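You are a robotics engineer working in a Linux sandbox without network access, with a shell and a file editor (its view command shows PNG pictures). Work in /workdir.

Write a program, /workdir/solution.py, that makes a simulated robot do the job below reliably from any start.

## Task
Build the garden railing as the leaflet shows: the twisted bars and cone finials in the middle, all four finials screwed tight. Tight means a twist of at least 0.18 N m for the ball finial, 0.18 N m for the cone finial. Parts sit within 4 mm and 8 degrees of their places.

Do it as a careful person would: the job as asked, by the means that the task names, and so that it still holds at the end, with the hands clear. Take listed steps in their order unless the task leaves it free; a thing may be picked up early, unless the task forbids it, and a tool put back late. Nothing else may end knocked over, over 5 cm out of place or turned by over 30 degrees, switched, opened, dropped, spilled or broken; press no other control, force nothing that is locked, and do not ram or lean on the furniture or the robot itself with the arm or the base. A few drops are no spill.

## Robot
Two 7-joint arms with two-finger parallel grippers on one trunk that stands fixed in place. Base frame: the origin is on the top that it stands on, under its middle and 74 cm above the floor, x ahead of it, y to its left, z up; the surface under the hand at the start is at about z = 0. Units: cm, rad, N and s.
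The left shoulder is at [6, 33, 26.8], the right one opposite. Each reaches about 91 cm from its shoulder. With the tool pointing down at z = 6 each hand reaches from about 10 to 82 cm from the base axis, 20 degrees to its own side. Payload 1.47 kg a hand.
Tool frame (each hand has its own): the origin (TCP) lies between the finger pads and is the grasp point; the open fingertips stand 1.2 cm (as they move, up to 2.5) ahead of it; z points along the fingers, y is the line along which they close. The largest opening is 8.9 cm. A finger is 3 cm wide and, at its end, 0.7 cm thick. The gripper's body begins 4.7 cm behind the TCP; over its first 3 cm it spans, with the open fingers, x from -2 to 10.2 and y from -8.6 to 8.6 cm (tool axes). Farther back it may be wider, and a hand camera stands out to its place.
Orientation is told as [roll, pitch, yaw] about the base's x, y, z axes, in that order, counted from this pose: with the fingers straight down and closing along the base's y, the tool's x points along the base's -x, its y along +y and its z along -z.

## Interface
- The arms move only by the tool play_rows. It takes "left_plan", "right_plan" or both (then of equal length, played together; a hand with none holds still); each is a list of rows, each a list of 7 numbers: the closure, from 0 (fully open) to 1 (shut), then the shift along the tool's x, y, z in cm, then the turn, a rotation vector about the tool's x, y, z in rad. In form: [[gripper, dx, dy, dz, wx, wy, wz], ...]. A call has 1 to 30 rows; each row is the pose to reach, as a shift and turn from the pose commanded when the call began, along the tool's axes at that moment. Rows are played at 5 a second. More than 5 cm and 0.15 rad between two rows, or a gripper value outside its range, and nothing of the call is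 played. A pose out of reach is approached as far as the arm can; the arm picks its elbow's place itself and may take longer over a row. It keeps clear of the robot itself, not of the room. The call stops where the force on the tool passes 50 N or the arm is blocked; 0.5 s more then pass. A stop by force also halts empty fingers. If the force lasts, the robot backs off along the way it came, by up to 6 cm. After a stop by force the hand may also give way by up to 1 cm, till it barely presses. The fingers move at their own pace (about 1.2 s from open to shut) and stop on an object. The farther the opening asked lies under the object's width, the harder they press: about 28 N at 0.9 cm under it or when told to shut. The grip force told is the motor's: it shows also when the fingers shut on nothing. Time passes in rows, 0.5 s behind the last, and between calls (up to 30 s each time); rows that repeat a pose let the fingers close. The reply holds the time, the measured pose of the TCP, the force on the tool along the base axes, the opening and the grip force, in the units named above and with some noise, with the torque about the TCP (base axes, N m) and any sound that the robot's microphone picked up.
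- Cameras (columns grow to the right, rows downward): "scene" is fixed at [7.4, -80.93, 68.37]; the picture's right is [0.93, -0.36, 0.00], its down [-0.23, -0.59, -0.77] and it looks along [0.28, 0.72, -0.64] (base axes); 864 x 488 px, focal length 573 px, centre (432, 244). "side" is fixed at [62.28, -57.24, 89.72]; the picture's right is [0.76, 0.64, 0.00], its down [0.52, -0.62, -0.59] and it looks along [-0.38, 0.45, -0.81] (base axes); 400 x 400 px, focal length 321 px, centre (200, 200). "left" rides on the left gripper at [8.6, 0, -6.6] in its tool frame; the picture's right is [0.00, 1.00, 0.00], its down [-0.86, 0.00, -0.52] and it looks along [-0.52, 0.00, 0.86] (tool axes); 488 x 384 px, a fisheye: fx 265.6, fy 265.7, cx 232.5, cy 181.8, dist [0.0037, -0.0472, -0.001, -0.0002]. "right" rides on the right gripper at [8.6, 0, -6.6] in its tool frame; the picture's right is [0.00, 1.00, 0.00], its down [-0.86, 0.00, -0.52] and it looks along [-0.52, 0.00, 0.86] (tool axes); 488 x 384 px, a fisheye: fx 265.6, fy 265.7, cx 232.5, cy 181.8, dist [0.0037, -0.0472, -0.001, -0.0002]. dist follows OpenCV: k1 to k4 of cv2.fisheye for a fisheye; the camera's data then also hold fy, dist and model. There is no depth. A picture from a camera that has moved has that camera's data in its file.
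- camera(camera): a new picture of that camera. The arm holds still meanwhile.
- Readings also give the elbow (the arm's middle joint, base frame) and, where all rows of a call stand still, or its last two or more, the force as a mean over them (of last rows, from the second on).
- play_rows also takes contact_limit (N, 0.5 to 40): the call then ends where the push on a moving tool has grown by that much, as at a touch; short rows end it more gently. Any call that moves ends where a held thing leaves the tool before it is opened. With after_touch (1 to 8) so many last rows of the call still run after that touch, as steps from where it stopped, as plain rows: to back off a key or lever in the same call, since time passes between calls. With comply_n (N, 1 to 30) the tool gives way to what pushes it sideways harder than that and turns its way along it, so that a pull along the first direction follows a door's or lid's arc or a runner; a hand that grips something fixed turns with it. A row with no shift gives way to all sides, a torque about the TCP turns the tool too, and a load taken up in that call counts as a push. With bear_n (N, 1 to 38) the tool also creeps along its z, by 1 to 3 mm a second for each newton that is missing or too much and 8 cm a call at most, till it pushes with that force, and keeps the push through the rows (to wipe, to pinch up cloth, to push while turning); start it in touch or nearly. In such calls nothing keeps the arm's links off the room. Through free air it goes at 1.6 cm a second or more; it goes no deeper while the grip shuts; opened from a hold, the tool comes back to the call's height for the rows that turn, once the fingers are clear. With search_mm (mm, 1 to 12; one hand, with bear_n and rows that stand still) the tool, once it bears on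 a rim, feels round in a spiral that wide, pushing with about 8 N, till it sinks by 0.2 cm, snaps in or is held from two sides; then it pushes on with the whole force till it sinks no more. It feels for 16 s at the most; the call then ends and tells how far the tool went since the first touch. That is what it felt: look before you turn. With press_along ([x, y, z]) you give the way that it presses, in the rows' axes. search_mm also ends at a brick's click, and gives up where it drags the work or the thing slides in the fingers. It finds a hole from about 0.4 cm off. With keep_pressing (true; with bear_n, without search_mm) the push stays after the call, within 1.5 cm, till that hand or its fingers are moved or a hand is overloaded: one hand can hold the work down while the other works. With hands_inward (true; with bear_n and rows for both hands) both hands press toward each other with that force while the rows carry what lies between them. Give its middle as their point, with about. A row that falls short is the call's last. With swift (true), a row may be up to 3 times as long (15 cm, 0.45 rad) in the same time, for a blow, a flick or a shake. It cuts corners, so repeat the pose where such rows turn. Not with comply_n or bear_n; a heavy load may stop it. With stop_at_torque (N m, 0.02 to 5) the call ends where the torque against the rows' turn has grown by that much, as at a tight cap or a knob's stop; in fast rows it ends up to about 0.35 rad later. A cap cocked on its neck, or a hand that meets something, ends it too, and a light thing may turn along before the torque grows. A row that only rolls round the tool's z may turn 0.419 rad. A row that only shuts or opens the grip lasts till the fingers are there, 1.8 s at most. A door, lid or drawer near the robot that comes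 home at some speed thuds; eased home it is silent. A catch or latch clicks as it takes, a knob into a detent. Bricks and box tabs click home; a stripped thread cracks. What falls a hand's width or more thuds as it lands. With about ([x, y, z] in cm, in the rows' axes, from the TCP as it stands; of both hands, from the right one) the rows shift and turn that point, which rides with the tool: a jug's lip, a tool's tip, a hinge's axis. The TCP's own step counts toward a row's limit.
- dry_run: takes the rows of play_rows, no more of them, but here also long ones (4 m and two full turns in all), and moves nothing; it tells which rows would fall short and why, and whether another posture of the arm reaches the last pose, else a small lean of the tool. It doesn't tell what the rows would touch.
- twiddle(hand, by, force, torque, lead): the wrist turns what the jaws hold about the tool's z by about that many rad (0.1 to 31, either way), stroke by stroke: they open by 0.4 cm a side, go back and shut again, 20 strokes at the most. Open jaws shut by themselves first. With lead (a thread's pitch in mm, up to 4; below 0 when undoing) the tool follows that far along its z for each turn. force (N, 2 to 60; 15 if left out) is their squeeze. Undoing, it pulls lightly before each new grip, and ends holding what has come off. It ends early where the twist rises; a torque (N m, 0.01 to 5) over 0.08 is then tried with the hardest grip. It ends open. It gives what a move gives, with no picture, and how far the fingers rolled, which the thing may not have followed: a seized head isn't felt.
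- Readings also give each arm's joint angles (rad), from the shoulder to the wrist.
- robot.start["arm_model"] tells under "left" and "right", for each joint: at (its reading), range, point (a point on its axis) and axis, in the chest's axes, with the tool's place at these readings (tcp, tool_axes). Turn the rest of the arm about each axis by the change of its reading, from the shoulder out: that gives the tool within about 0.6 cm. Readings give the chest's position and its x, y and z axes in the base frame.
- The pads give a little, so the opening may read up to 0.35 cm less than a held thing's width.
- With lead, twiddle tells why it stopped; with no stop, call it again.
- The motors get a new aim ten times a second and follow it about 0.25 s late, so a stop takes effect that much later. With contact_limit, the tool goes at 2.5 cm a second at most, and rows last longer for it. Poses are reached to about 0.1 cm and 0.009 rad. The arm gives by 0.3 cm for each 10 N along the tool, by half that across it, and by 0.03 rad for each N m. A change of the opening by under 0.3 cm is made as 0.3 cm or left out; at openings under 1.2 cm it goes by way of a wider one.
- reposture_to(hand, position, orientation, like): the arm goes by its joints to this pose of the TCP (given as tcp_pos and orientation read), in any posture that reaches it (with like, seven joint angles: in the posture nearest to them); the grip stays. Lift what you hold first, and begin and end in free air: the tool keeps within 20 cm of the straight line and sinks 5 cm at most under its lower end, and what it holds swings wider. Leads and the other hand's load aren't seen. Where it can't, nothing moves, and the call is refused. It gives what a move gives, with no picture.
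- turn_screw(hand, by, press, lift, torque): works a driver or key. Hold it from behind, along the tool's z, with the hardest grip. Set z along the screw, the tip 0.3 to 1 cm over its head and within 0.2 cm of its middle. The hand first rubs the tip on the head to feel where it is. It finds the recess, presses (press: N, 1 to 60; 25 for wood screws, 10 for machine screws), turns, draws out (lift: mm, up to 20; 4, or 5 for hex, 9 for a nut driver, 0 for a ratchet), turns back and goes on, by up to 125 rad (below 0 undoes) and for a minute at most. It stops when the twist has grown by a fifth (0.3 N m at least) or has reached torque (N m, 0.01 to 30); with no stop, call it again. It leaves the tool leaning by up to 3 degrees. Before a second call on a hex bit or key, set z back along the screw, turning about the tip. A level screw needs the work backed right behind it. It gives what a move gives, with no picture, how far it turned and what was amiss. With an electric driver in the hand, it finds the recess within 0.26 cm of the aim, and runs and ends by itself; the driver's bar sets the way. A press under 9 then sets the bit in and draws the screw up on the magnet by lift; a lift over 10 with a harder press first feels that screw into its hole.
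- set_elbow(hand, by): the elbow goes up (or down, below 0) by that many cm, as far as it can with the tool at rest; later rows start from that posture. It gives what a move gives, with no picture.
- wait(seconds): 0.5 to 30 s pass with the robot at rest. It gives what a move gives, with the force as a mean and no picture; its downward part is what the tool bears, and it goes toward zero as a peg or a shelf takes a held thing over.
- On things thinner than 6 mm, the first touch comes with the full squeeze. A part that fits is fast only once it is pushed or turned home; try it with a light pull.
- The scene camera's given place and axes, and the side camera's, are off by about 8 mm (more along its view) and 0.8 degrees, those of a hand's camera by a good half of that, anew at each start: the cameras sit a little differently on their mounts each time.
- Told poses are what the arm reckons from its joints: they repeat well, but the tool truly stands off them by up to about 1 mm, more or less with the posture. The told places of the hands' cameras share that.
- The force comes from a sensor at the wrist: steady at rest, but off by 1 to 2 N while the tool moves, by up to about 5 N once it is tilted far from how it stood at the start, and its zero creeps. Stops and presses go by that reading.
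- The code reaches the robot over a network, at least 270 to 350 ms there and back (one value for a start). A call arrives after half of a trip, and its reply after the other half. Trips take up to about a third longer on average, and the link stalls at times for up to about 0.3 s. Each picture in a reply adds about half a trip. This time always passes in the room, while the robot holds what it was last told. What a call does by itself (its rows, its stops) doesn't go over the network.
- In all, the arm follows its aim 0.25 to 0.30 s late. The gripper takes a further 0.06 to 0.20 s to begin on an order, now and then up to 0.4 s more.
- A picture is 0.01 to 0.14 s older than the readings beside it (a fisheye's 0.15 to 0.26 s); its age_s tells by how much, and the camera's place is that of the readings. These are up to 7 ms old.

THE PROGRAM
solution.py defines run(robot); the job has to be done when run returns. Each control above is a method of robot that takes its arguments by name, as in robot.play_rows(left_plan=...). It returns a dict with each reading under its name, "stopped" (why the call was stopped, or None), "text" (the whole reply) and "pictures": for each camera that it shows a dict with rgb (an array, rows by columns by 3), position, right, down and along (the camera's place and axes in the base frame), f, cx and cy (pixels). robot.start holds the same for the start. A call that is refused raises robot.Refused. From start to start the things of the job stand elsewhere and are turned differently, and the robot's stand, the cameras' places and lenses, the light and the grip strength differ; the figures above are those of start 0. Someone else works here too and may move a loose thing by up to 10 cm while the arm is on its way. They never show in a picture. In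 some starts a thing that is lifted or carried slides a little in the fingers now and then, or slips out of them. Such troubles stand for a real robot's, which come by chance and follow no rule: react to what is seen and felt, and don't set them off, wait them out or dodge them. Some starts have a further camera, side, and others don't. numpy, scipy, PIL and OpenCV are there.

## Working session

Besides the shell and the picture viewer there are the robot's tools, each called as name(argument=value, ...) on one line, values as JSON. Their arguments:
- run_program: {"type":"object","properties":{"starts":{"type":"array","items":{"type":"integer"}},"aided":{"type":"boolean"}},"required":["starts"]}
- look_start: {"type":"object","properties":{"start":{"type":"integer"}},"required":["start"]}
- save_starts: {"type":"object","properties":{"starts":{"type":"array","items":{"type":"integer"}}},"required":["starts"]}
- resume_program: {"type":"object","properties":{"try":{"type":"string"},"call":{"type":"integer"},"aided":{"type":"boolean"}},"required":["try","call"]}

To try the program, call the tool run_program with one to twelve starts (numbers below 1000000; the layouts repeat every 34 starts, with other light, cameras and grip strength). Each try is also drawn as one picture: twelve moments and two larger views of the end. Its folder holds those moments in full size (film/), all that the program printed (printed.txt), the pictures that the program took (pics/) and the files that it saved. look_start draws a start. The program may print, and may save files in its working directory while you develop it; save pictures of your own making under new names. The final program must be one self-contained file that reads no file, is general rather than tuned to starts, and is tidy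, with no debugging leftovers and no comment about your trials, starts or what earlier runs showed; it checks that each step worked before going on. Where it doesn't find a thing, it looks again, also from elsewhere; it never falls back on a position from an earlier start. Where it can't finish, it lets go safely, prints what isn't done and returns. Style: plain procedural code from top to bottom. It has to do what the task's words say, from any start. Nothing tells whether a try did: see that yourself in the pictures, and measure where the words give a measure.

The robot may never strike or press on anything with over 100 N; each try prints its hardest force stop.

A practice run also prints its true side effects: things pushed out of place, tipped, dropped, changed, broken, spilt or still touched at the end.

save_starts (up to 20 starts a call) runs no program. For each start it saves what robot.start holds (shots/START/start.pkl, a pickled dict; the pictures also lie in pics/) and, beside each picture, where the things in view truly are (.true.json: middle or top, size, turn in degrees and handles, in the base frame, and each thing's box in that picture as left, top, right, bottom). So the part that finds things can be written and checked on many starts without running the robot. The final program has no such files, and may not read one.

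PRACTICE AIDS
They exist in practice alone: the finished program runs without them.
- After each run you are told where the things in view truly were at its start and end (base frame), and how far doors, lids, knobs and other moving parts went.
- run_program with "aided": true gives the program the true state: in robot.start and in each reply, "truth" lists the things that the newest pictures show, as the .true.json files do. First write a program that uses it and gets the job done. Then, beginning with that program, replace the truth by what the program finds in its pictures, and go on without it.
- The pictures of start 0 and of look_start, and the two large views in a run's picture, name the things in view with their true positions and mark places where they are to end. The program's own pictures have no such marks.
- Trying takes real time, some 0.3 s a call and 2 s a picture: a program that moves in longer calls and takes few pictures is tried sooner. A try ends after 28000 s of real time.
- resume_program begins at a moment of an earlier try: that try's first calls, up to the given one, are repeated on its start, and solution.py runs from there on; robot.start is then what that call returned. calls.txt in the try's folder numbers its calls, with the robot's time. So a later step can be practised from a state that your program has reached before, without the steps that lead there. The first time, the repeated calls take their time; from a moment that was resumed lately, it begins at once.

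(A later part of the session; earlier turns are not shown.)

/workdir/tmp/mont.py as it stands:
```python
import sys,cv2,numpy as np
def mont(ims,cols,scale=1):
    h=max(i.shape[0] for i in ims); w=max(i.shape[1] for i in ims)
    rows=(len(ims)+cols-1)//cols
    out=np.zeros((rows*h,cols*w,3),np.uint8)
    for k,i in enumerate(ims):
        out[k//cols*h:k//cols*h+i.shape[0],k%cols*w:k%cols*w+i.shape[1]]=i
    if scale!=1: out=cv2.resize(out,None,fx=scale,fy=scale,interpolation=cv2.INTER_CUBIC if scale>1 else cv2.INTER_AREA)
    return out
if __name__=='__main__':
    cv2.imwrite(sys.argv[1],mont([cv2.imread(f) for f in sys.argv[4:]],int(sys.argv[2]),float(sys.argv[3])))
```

run_program(starts=[0], aided=true)

```text
start 0: the program ran to its end; ended at 36 s after 28 calls; force stops 0; side effects: none; picture: runs/003_start0/film.png
truly, at the start (base frame, cm): foot rail middle [28.2, 1.2, 2.3], turned -176.0 degrees; plain bar middle [41.8, 36.2, 10.3], turned -91.0 degrees; copper knuckle middle [11.6, -16.2, 1.5], turned 59.0 degrees; twisted bar middle [41.9, 41.2, 10.3], turned -91.0 degrees; copper knuckle middle [22.9, -14.6, 1.5], turned 48.0 degrees; twisted bar middle [41.7, 31.2, 10.3], turned -91.0 degrees; copper knuckle middle [25.4, -43.0, 1.5], turned -121.0 degrees; plain bar middle [41.6, 26.2, 10.3], turned -91.0 degrees; copper knuckle middle [17.1, -10.9, 1.5], turned 127.0 degrees; straight rail middle [38.4, -28.4, 1.6], turned -91.0 degrees; scrolled rail middle [50.2, -27.6, 1.6], turned 77.0 degrees; ball finial middle [41.1, 14.2, 1.2], turned 62.0 degrees; cone finial middle [32.8, 38.0, 1.2], turned -18.0 degrees; cone finial middle [16.7, 23.8, 1.2], turned 96.0 degrees; ball finial middle [26.9, 43.5, 1.2], turned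 -36.0 degrees; bar block middle [41.8, 33.7, 2.0], turned -91.0 degrees
truly, at the end (base frame, cm): foot rail middle [28.2, 1.2, 2.3], turned -176.0 degrees; plain bar middle [41.8, 36.2, 10.3], turned -91.0 degrees; copper knuckle middle [11.6, -16.2, 1.5], turned 59.0 degrees; twisted bar middle [41.9, 41.2, 10.3], turned -91.0 degrees; copper knuckle middle [22.9, -14.6, 1.5], turned 48.0 degrees; twisted bar middle [41.7, 31.2, 10.3], turned -91.0 degrees; copper knuckle middle [25.4, -43.0, 1.5], turned -121.0 degrees; plain bar middle [41.6, 26.2, 10.3], turned -91.0 degrees; copper knuckle middle [17.1, -10.9, 1.5], turned 127.0 degrees; straight rail middle [38.4, -28.4, 1.6], turned -91.0 degrees; scrolled rail middle [50.2, -27.6, 1.6], turned 77.0 degrees; ball finial middle [41.1, 14.2, 1.2], turned 62.0 degrees; cone finial middle [32.8, 38.0, 1.2], turned -18.0 degrees; cone finial middle [16.7, 23.8, 1.2], turned 96.0 degrees; ball finial middle [26.9, 43.5, 1.2], turned -36.0 degrees; railing leaflet middle [65.9, 3.0, 13.3], turned -90.0 degrees
7, 3.0], 'yaw': 127.0, 'tilt': 0, 'foot_top_z': [0.0, 3.0]}, {'name': 'straight rail', 'centre': [38.4, -28.4, 1.6], 'size': [27.6, 2.4, 0.8], 'yaw': -91.0, 'tilt': 0, 'foot_top_z': [1.2, 2.0]}, {'name': 'scrolled rail', 'centre': [50.2, -27.6, 1.6], 'size': [31.2, 2.4, 3.2], 'yaw': 77.0, 'tilt': 0, 'foot_top_z': [0.0, 3.2]}, {'name': 'ball finial', 'centre': [41.1, 14.2, 1.2], 'size': [2.7, 2.6, 3.9], 'yaw': 62.0, 'tilt': 87, 'foot_top_z': [-0.1, 2.6]}, {'name': 'cone finial', 'centre': [32.8, 38.0, 1.2], 'size': [2.7, 2.6, 5.5], 'yaw': -18.0, 'tilt': 101, 'foot_top_z': [-0.6, 2.9]}, {'name': 'cone finial', 'centre': [16.7, 23.8, 1.2], 'size': [2.7, 2.6, 5.5], 'yaw': 96.0, 'tilt': 101, 'foot_top_z': [-0.6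, 2.9]}, {'name': 'ball finial', 'centre': [26.9, 43.5, 1.2], 'size': [2.7, 2.6, 3.9], 'yaw': -36.0, 'tilt': 87, 'foot_top_z': [-0.1, 2.6]}, {'name': 'rail rest', 'centre': [41.6, -28.5, 0.6], 'size': [17.2, 10.0, 1.2], 'yaw': -91.0, 'tilt': 0, 'foot_top_z': [0.0, 1.2]}], 'pictures': {}}
[ 37.7 -28.4  14.5] None [37.79, -28.49, 14.47] [-0.005, 0.174, -0.003] 4.6
[ 40.6 -24.8   6.4] None [40.57, -24.77, 6.41] [0.002, 0.08, -0.002] 6.6
[ 51.3 -20.    8.1] None [51.26, -19.92, 8.08] [0.004, 0.077, 0.0] 8.9
[ 25.1 -14.6   6.4] None [25.03, -14.69, 6.31] [-0.005, 0.069, -0.002] 11.8
[34.2 33.7 30.9] None [34.22, 33.73, 30.82] [-0.002, -0.024, -0.003] 18.7
[34.1 33.7 23.9] None [34.13, 33.72, 23.93] [0.003, -0.42, 0.0] 21.0
[23.6 43.5 16. ] None [23.56, 43.54, 16.05] [-0.005, 0.077, -0.002] 25.5
[31.6 40.5  6.2] None [31.63, 40.57, 6.27] [0.0, 0.08, 0.0] 27.9
[29.8  1.2 18.4] None [29.81, 1.26, 18.34] [0.003, 0.168, -0.003] 33.2
[33.8  1.2  8.1] None [33.79, 1.21, 8.1] [0.0, 0.183, 0.004] 35.5
clock: 35.5
left_tcp_pos: [33.79, 1.21, 8.1]
left_orientation: [0.0, 0.183, 0.004]
left_contact_force: [0.2, -0.3, 0.3]
left_wrist_torque: [0.03, 0.02, 0.0]
left_finger_gap: 8.88
left_finger_force: 0.1
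left_joint angles: [1.497, 0.218, -0.71, 2.276, 0.36, 0.864, -2.606]
left_elbow: [10.22, 23.11, 54.6]
right_tcp_pos: [29.97, -39.97, 30.09]
right_orientation: [-0.004, 0.0, 0.002]
right_contact_force: [-0.1, -0.1, -0.2]
right_wrist_torque: [0.01, -0.02, 0.0]
right_finger_gap: 8.88
right_finger_force: 0.0
right_joint angles: [0.688, -1.049, -0.571, 2.452, -0.494, 1.653, -2.81]
right_elbow: [-10.09, -49.91, 45.21]
left joints allow a turn about the tool's z of: [0.524, -6.109]
chest position: [-0.0, 0.01, 26.79]
chest axes: [[1.0, 0.0, 0.0], [0.0, 1.0, 0.0], [0.0, 0.0, 1.0]]
```

```bash
cd /workdir; ls runs/003_start0 runs/003_start0/pics; cut -c1-900 runs/003_start0/printed.txt | head -90; head -30 runs/003_start0/calls.txt | cut -c1-200; python3 tmp/mont.py tmp/a.png 2 2 $(ls runs/003_start0/pics/*_right.png | tail -4);  python3 tmp/mont.py tmp/b.png 2 2 $(ls runs/003_start0/pics/*_left.png | tail -6)
```

```text
runs/003_start0:
calls.txt
film
film.png
pics
printed.txt
solution.py

runs/003_start0/pics:
000_left.json
000_left.png
000_right.json
000_right.png
000_scene.json
000_scene.png
000_side.json
000_side.png
002_right.json
002_right.png
006_right.json
006_right.png
009_right.json
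009_right.png
011_right.json
011_right.png
014_right.json
014_right.png
019_left.json
019_left.png
021_left.json
021_left.png
025_left.json
025_left.png
027_left.json
027_left.png
031_left.json
031_left.png
033_left.json
033_left.png
<class 'list'> [{'name': 'foot rail', 'centre': [28.2, 1.2, 2.3], 'size': [32.0, 13.6, 4.6], 'yaw': -176.0, 'tilt': 0, 'foot_top_z': [0.0, 4.6]}, {'name': 'plain bar', 'centre': [41.8, 36.2, 10.3], 'size': [1.2, 1.2, 19.0], 'yaw': -91.0, 'tilt': 0, 'foot_top_z': [0.8, 19.8]}, {'name': 'copper knuckle', 'centre': [11.6, -16.2, 1.5], 'size': [2.7, 2.7, 3.0], 'yaw': 59.0, 'tilt': 0, 'foot_top_z': [0.0, 3.0]}, {'name': 'twisted bar', 'centre': [41.9, 41.2, 10.3], 'size': [1.5, 1.5, 19.0], 'yaw': -91.0, 'tilt': 0, 'foot_top_z': [0.8, 19.8]}, {'name': 'copper knuckle', 'centre': [22.9, -14.6, 1.5], 'size': [2.7, 2
['Refused', 'start']
0.5751900672912598 dict_keys(['stopped', 'text', 'clock', 'left_tcp_pos', 'left_orientation', 'left_contact_force', 'left_wrist_torque', 'left_finger_gap', 'left_finger_force', 'left_joint angles', 'left_elbow', 'right_tcp_pos', 'right_orientation', 'right_contact_force', 'right_wrist_torque', 'right_finger_gap', 'right_finger_force', 'right_joint angles', 'right_elbow', "right joints allow a turn about the tool's z of", 'chest position', 'chest axes', 'truth', 'pictures']) []
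clock: 1.6
left_tcp_pos: [42.82, 17.55, 29.39]
left_orientation: [0.0, 0.0, 0.0]
left_contact_force: [0.0, -0.1, 0.0]
left_wrist_torque: [0.0, 0.0, 0.0]
left_finger_gap: 8.88
left_finger_force: 0.0
left_joint angles: [0.686, -0.279, -0.255, 2.129, -0.072, 1.283, -2.681]
left_elbow: [4.4, 36.0, 56.4]
right_tcp_pos: [34.94, -24.97, 25.02]
right_orientation: [0.002, -0.002, 0.304]
right_contact_force: [-0.8, 0.1, 0.0]
right_wrist_torque: [-0.02, -0.1, 0.01]
right_finger_gap: 8.88
right_finger_force: 0.0
right_joint angles: [0.97, -0.735, -0.559, 2.505, -0.375, 1.309, -2.808]
right_elbow: [-1.01, -48.11, 51.5]
right joints allow a turn about the tool's z of: [6.283, -1.222]
chest position: [-0.0, 0.01, 26.79]
chest axes: [[1.0, 0.0, 0.0], [0.0, 1.0, 0.0], [0.0, 0.0, 1.0]]
0.9028446674346924 dict_keys(['stopped', 'text', 'taken', 'truth', 'pictures']) ['right']
taken
{'position': array([ 26.79, -27.56,  31.5 ]), 'right': array([-0.2984,  0.9544, -0.0013]), 'down': array([0.8162, 0.2559, 0.5181]), 'along': array([ 0.4947,  0.1536, -0.8553]), 'f': 265.6, 'cx': 232.5, 'cy': 181.8, 'fy': 265.7, 'dist': array([ 0.0037, -0.0472, -0.001 , -0.0002]), 'model': 'fisheye', 'age_s': 0.201}
{'stopped': None, 'text': 'right hand would fall short: row 1 (row 1: joint 1 at its end (1 is at the shoulder); short by 42.8 cm and 0.0 rad; no clear posture reaches the last pose from here)', 'right hand would fall short': 'row 1 (row 1: joint 1 at its end (1 is at the shoulder); short by 42.8 cm and 0.0 rad; no clear posture reaches the last pose from here)', 'truth': [{'name': 'foot rail', 'centre': [28.2, 1.2, 2.3], 'size': [32.0, 13.6, 4.6], 'yaw': -176.0, 'tilt': 0, 'foot_top_z': [0.0, 4.6]}, {'name': 'plain bar', 'centre': [41.8, 36.2, 10.3], 'size': [1.2, 1.2, 19.0], 'yaw': -91.0, 'tilt': 0,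 'foot_top_z': [0.8, 19.8]}, {'name': 'copper knuckle', 'centre': [11.6, -16.2, 1.5], 'size': [2.7, 2.7, 3.0], 'yaw': 59.0, 'tilt': 0, 'foot_top_z': [0.0, 3.0]}, {'name': 'twisted bar', 'centre': [41.9, 41.2, 10.3], 'size': [1.5, 1.5, 19.0], 'yaw': -91.0, 'tilt': 0, 'foot_top_z': [0.8, 19.8]
{'stopped': None, 'text': 'every row is in reach', 'every row is in reach': '', 'truth': [{'name': 'foot rail', 'centre': [28.2, 1.2, 2.3], 'size': [32.0, 13.6, 4.6], 'yaw': -176.0, 'tilt': 0, 'foot_top_z': [0.0, 4.6]}, {'name': 'plain bar', 'centre': [41.8, 36.2, 10.3], 'size': [1.2, 1.2, 19.0], 'yaw': -91.0, 'tilt': 0, 'foot_top_z': [0.8, 19.8]}, {'name': 'copper knuckle', 'centre': [11.6, -16.2, 1.5], 'size': [2.7, 2.7, 3.0], 'yaw': 59.0, 'tilt': 0, 'foot_top_z': [0.0, 3.0]}, {'name': 'twisted bar', 'centre': [41.9, 41.2, 10.3], 'size': [1.5, 1.5, 19.0], 'yaw': -91.0, 'tilt': 0, 'foot_top_z': [0.8, 19.8]}, {'name': 'copper knuckle', 'centre': [22.9, -14.6, 1.5], 'size': [2.7, 2.7, 3.0], 'yaw': 48.0, 'tilt': 0, 'foot_top_z': [0.0, 3.0]}, {'name': 'twisted bar', 'centre': [41.7, 31.2, 10.3], 'size': [1.5, 1.5, 19.0], 'yaw': -91.0, 'tilt': 0, 'foot_top_z': [0.8, 19.8]}, {'name': 'copper 
[ 37.7 -28.4  14.5] None [37.79, -28.49, 14.47] [-0.005, 0.174, -0.003] 4.6
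[ 40.6 -24.8   6.4] None [40.57, -24.77, 6.41] [0.002, 0.08, -0.002] 6.6
[ 51.3 -20.    8.1] None [51.26, -19.92, 8.08] [0.004, 0.077, 0.0] 8.9
[ 25.1 -14.6   6.4] None [25.03, -14.69, 6.31] [-0.005, 0.069, -0.002] 11.8
[34.2 33.7 30.9] None [34.22, 33.73, 30.82] [-0.002, -0.024, -0.003] 18.7
[34.1 33.7 23.9] None [34.13, 33.72, 23.93] [0.003, -0.42, 0.0] 21.0
[23.6 43.5 16. ] None [23.56, 43.54, 16.05] [-0.005, 0.077, -0.002] 25.5
[31.6 40.5  6.2] None [31.63, 40.57, 6.27] [0.0, 0.08, 0.0] 27.9
[29.8  1.2 18.4] None [29.81, 1.26, 18.34] [0.003, 0.168, -0.003] 33.2
[33.8  1.2  8.1] None [33.79, 1.21, 8.1] [0.0, 0.183, 0.004] 35.5
clock: 35.5
left_tcp_pos: [33.79, 1.21, 8.1]
left_orientation: [0.0, 0.183, 0.004]
left_contact_force: [0.2, -0.3, 0.3]
left_wrist_torque: [0.03, 0.02, 0.0]
left_finger_gap: 8.88
left_finger_force: 0.1
left_joint angles: [1.497, 0.218, -0.71, 2.276, 0.36, 0.864, -2.606]
left_elbow: [10.22, 23.11, 54.6]
right_tcp_pos: [29.97, -39.97, 30.09]
right_orientation: [-0.004, 0.0, 0.002]
right_contact_force: [-0.1, -0.1, -0.2]
right_wrist_torque: [0.01, -0.02, 0.0]
right_finger_gap: 8.88
right_finger_force: 0.0
right_joint angles: [0.688, -1.049, -0.571, 2.452, -0.494, 1.653, -2.81]
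right_elbow: [-10.09, -49.91, 45.21]
left joints allow a turn about the tool's z of: [0.524, -6.109]
chest position: [-0.0, 0.01, 26.79]
chest axes: [[1.0, 0.0, 0.0], [0.0, 1.0, 0.0], [0.0, 0.0, 1.0]]
1 1.6 s play_rows
2 2.0 s camera
3 2.5 s dry_run
4 2.9 s dry_run
5 4.6 s play_rows
6 4.9 s camera
7 6.6 s play_rows
8 7.0 s camera
9 8.9 s play_rows
10 9.3 s camera
11 11.8 s play_rows
12 12.1 s camera
13 14.4 s play_rows
14 16.7 s play_rows
15 18.7 s play_rows
16 19.1 s camera
17 21.0 s play_rows
18 21.4 s camera
19 23.2 s play_rows
20 25.5 s play_rows
21 25.9 s camera
22 27.9 s play_rows
23 28.3 s camera
24 30.9 s play_rows
25 33.2 s play_rows
26 33.6 s camera
27 35.5 s play_rows
28 35.9 s camera
```

View /workdir/tmp/a.png

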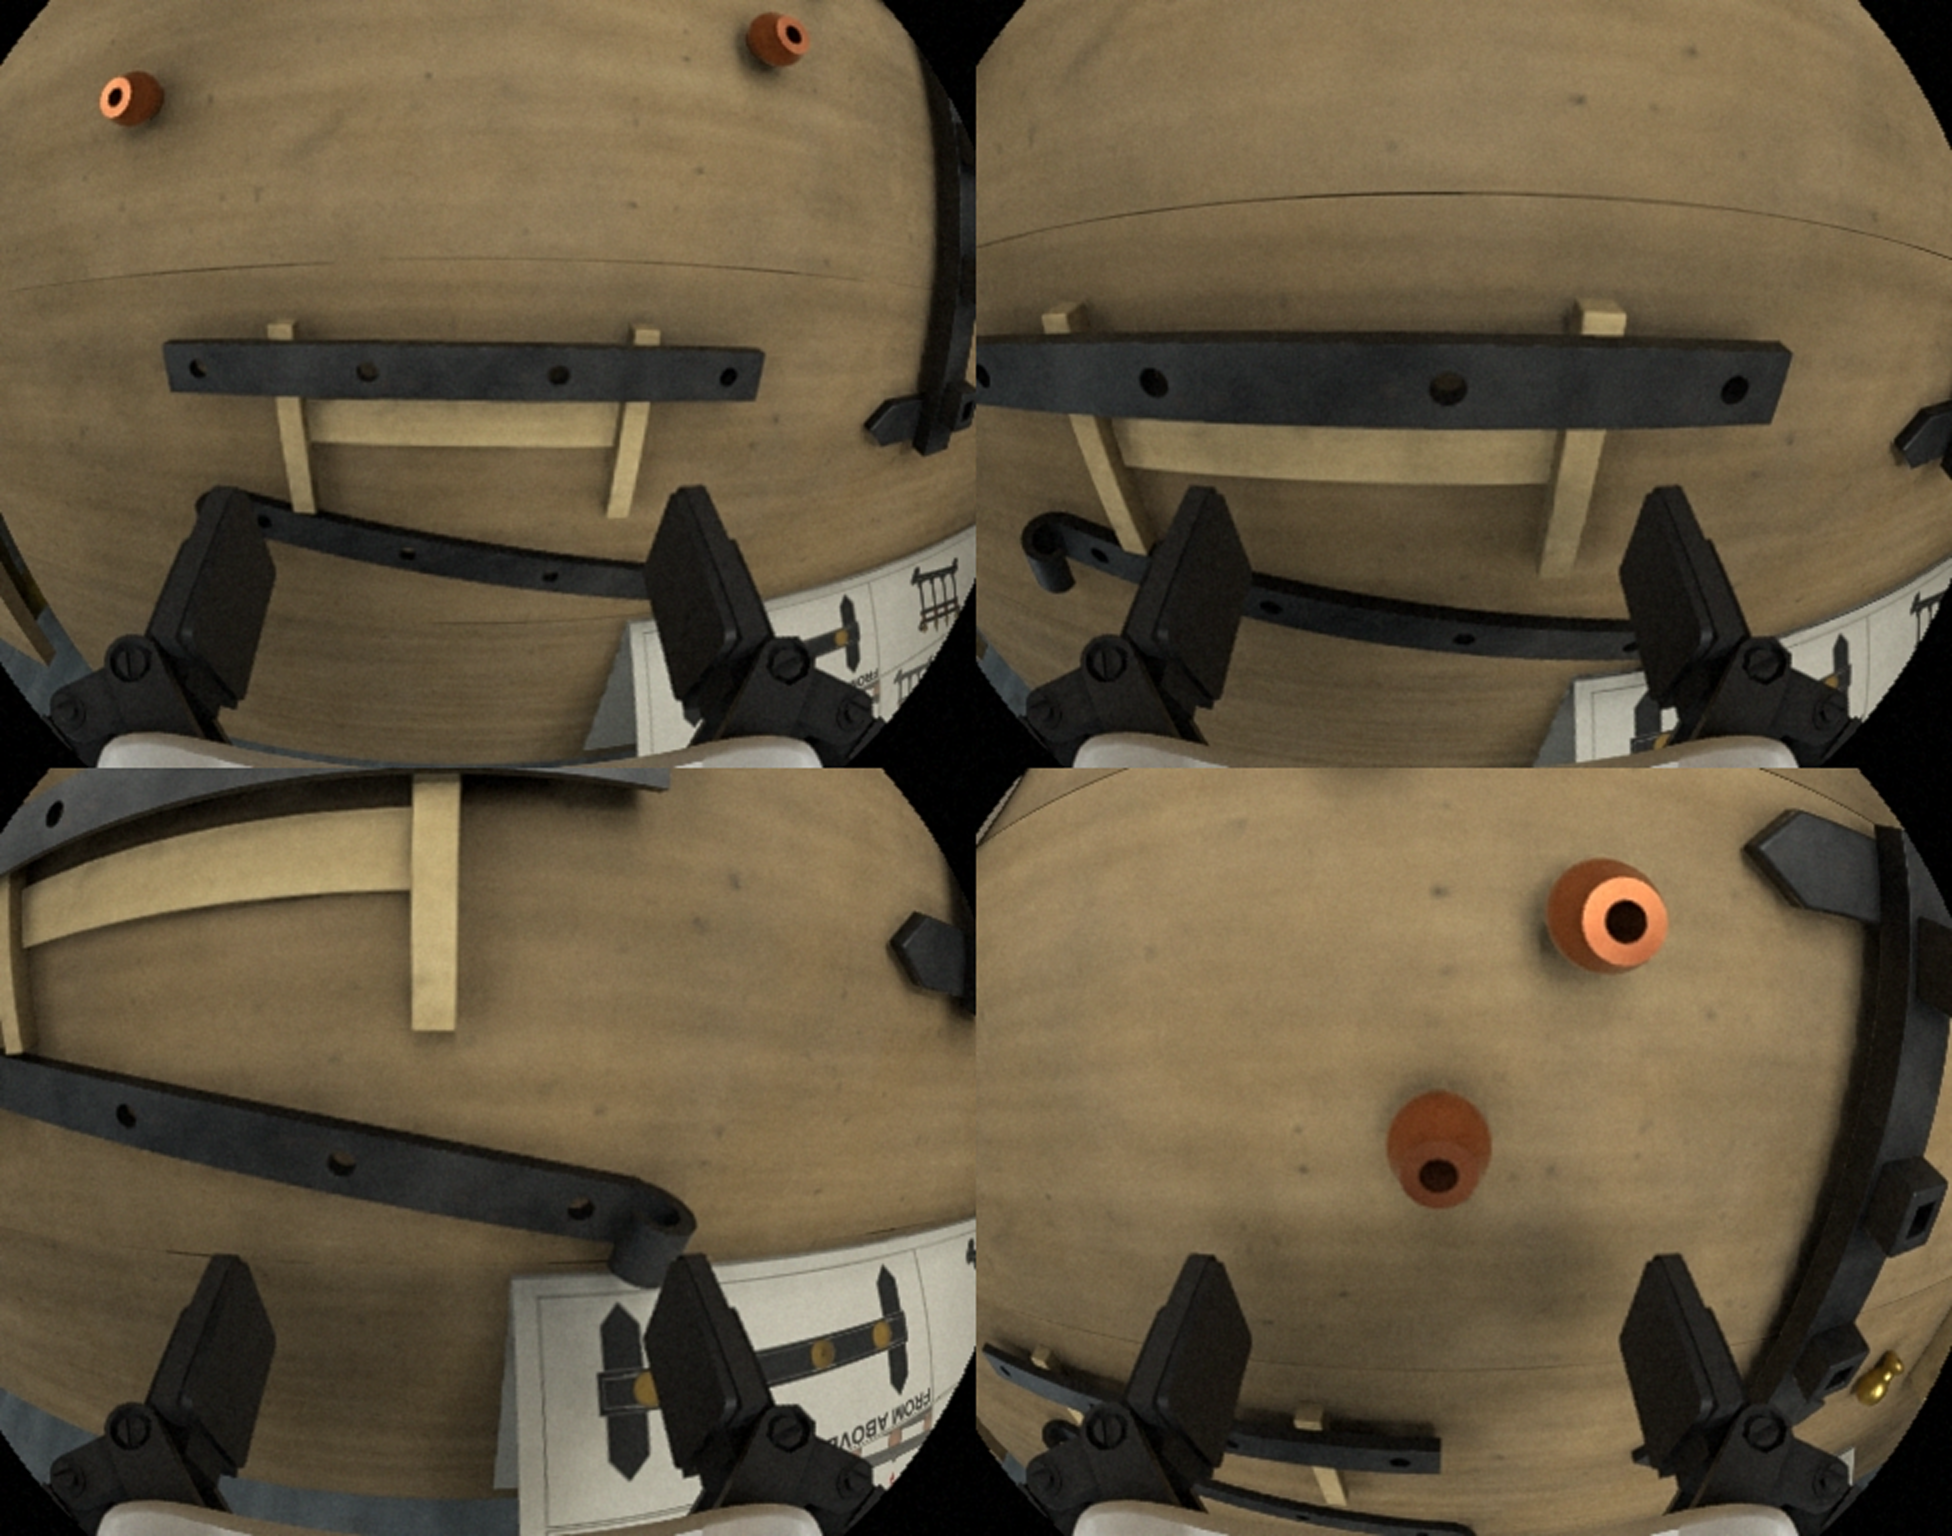

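View /workdir/tmp/b.png

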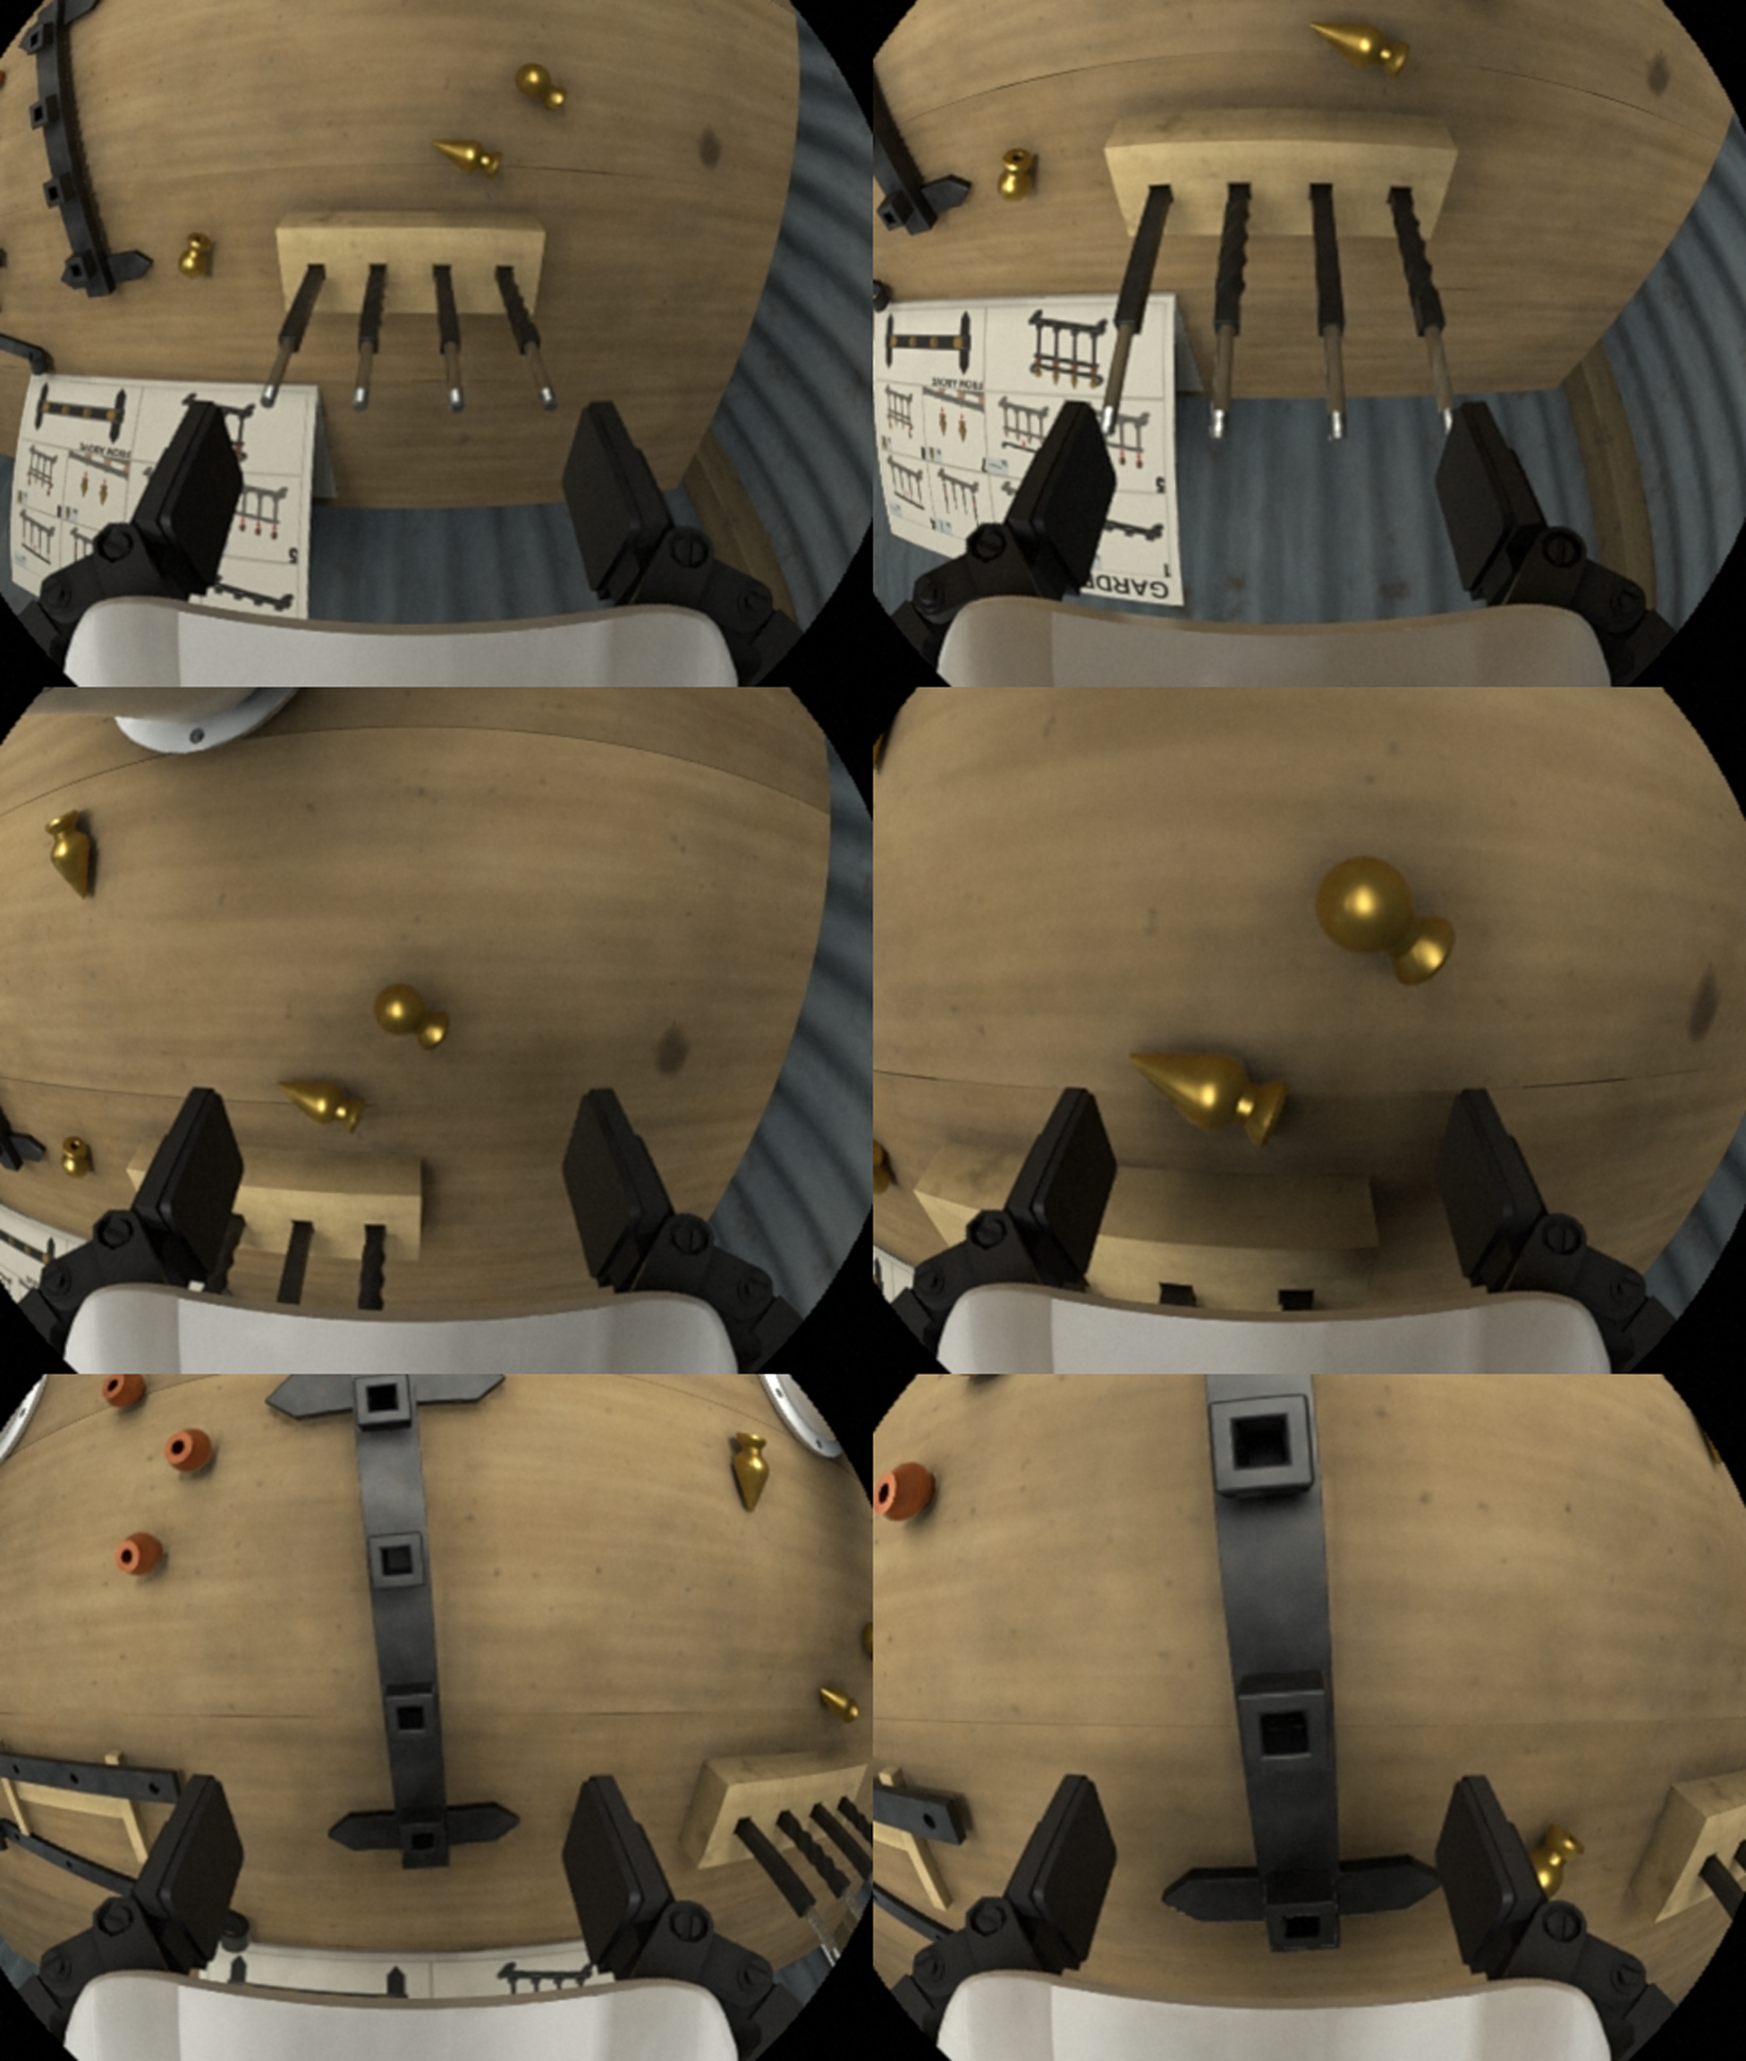

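```bash
cd /workdir; cat > dev/base1.py <<'E'
import numpy as np, cv2, time, pickle
from scipy.spatial.transform import Rotation as Rot
R0=np.diag([-1.,1,-1])
S={'log':[],'pics':[]}
SIDE={'left':1,'right':-1}
def ori(r,p,y): return Rot.from_euler('xyz',[r,p,y]).as_matrix()@R0
def note(rep):
    S['rep']=rep
    S['log'].append({k:v for k,v in rep.items() if k not in('pictures','truth')}|{'cmd':{h:(S[h][0].copy(),S[h][1].copy()) for h in SIDE if h in S}})
    return rep
def pose(h):
    r=S['rep']; return np.array(r[h+'_tcp_pos'],float), ori(*r[h+'_orientation'])
def begin(robot):
    S['robot']=robot; note(robot.start)
    for h in SIDE:
        p,R=pose(h); e=np.array(robot.start[h+'_orientation'])
        az=np.arctan2(p[1]-33*SIDE[h],p[0]-6)
        rel=(SIDE[h]*(e[2]-az)+0.3)%(2*np.pi)-0.3
        e[2]=az+SIDE[h]*rel
        S[h]=[p,e,0.]
def go(h,p,e,g=None,step=4.5,**kw):
    p0,e0,g0=S[h]; p=np.array(p,float); e=np.array(e,float)
    g=g0 if g is None else g
    n=int(max(1,np.ceil(np.linalg.norm(p-p0)/step),np.ceil(np.linalg.norm(e-e0)/0.14)))
    P=[(p0+(p-p0)*k/n,e0+(e-e0)*k/n) for k in range(1,n+1)]
    while P:
        pc,ec,_=S[h]; Rc=ori(*ec)
        part,P=P[:21],P[21:]
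        rows=[[float(v) for v in (g,*(Rc.T@(a-pc)),*Rot.from_matrix(Rc.T@ori(*b)).as_rotvec())] for a,b in part]
        r=S['robot'].play_rows(**{h+'_plan':rows},**kw)
        S[h]=[part[-1][0],part[-1][1],g]
        note(r)
        if r['stopped']:
            print('STOP',r['stopped']); pm,_=pose(h); em=np.array(r[h+'_orientation']); em[2]+=2*np.pi*np.round((S[h][1][2]-em[2])/2/np.pi)
            S[h]=[pm,em,g]; return r
    return r
def snap(h,label):
    r=S['robot'].camera(camera=h)
    S['pics'].append(dict(r['pictures'][h],hand=h,label=label,rep=S['log'][-1],truth=r.get('truth')))
def save(): pickle.dump({'log':S['log'],'pics':S['pics'],'start':{k:v for k,v in S['robot'].start.items() if k!='pictures'}},open('data.pkl','wb'))
def things(rep,name): return [t for t in rep['truth'] if t['name']==name]
def aim(pt,z,pitch,yaw,ahead=0.):
    R=ori(0,pitch,yaw); a=R@[-np.sin(.544+ahead),0,np.cos(.544+ahead)]; c=R@[8.6,0,-6.6]
    t=(z+c[2]-pt[2])/-a[2]
    return np.array(pt)-a*t-c
E
cat dev/base1.py > solution.py; cat >> solution.py <<'E'
def run(robot):
    begin(robot); t0=time.time()
    for h in SIDE: go(h,[*S[h][0][:2],42],S[h][1])
    foot=np.array(things(robot.start,'foot rail')[0]['centre'])
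    for h in SIDE:
        s=SIDE[h]; go(h,[30,s*55,42],[0,0,s*1.57])
    for h in SIDE:
        s=SIDE[h]
        for k,(x,y,pitch,yaw) in enumerate([(48,48,.25,1.0),(48,12,.25,0.1),(38,8,.1,3.14),(36,55,.1,3.6)]):
            r=go(h,[x,s*y,42],[0,pitch,s*yaw]); snap(h,f'survey{k}')
            print(h,k,r[h+'_tcp_pos'],r[h+'_orientation'],r[h+'_joint angles'],r['clock'])
        az=s*np.arctan2(foot[1]-33*s,foot[0]-6)
        for k,(rel,pitch,z) in enumerate([(5.3,.3,30),(3.8,.55,28),(2.3,.3,30),(0.9,.5,28),(0.9,-.1,28)]):
            yaw=s*(az+rel)
            p=aim(foot,z,pitch,yaw,-.1)
            r=go(h,p,[0,pitch,yaw]); snap(h,f'foot{k}')
            print(h,k,p.round(2),r[h+'_tcp_pos'],round(pitch,3),round((yaw+np.pi)%(2*np.pi)-np.pi,3),r[h+'_orientation'],r[h+'_joint angles'],r['clock'])
        go(h,[30,s*55,42],[0,0,s*1.57])
    print(time.time()-t0)
    save()
E
```

```text
(no output)
```

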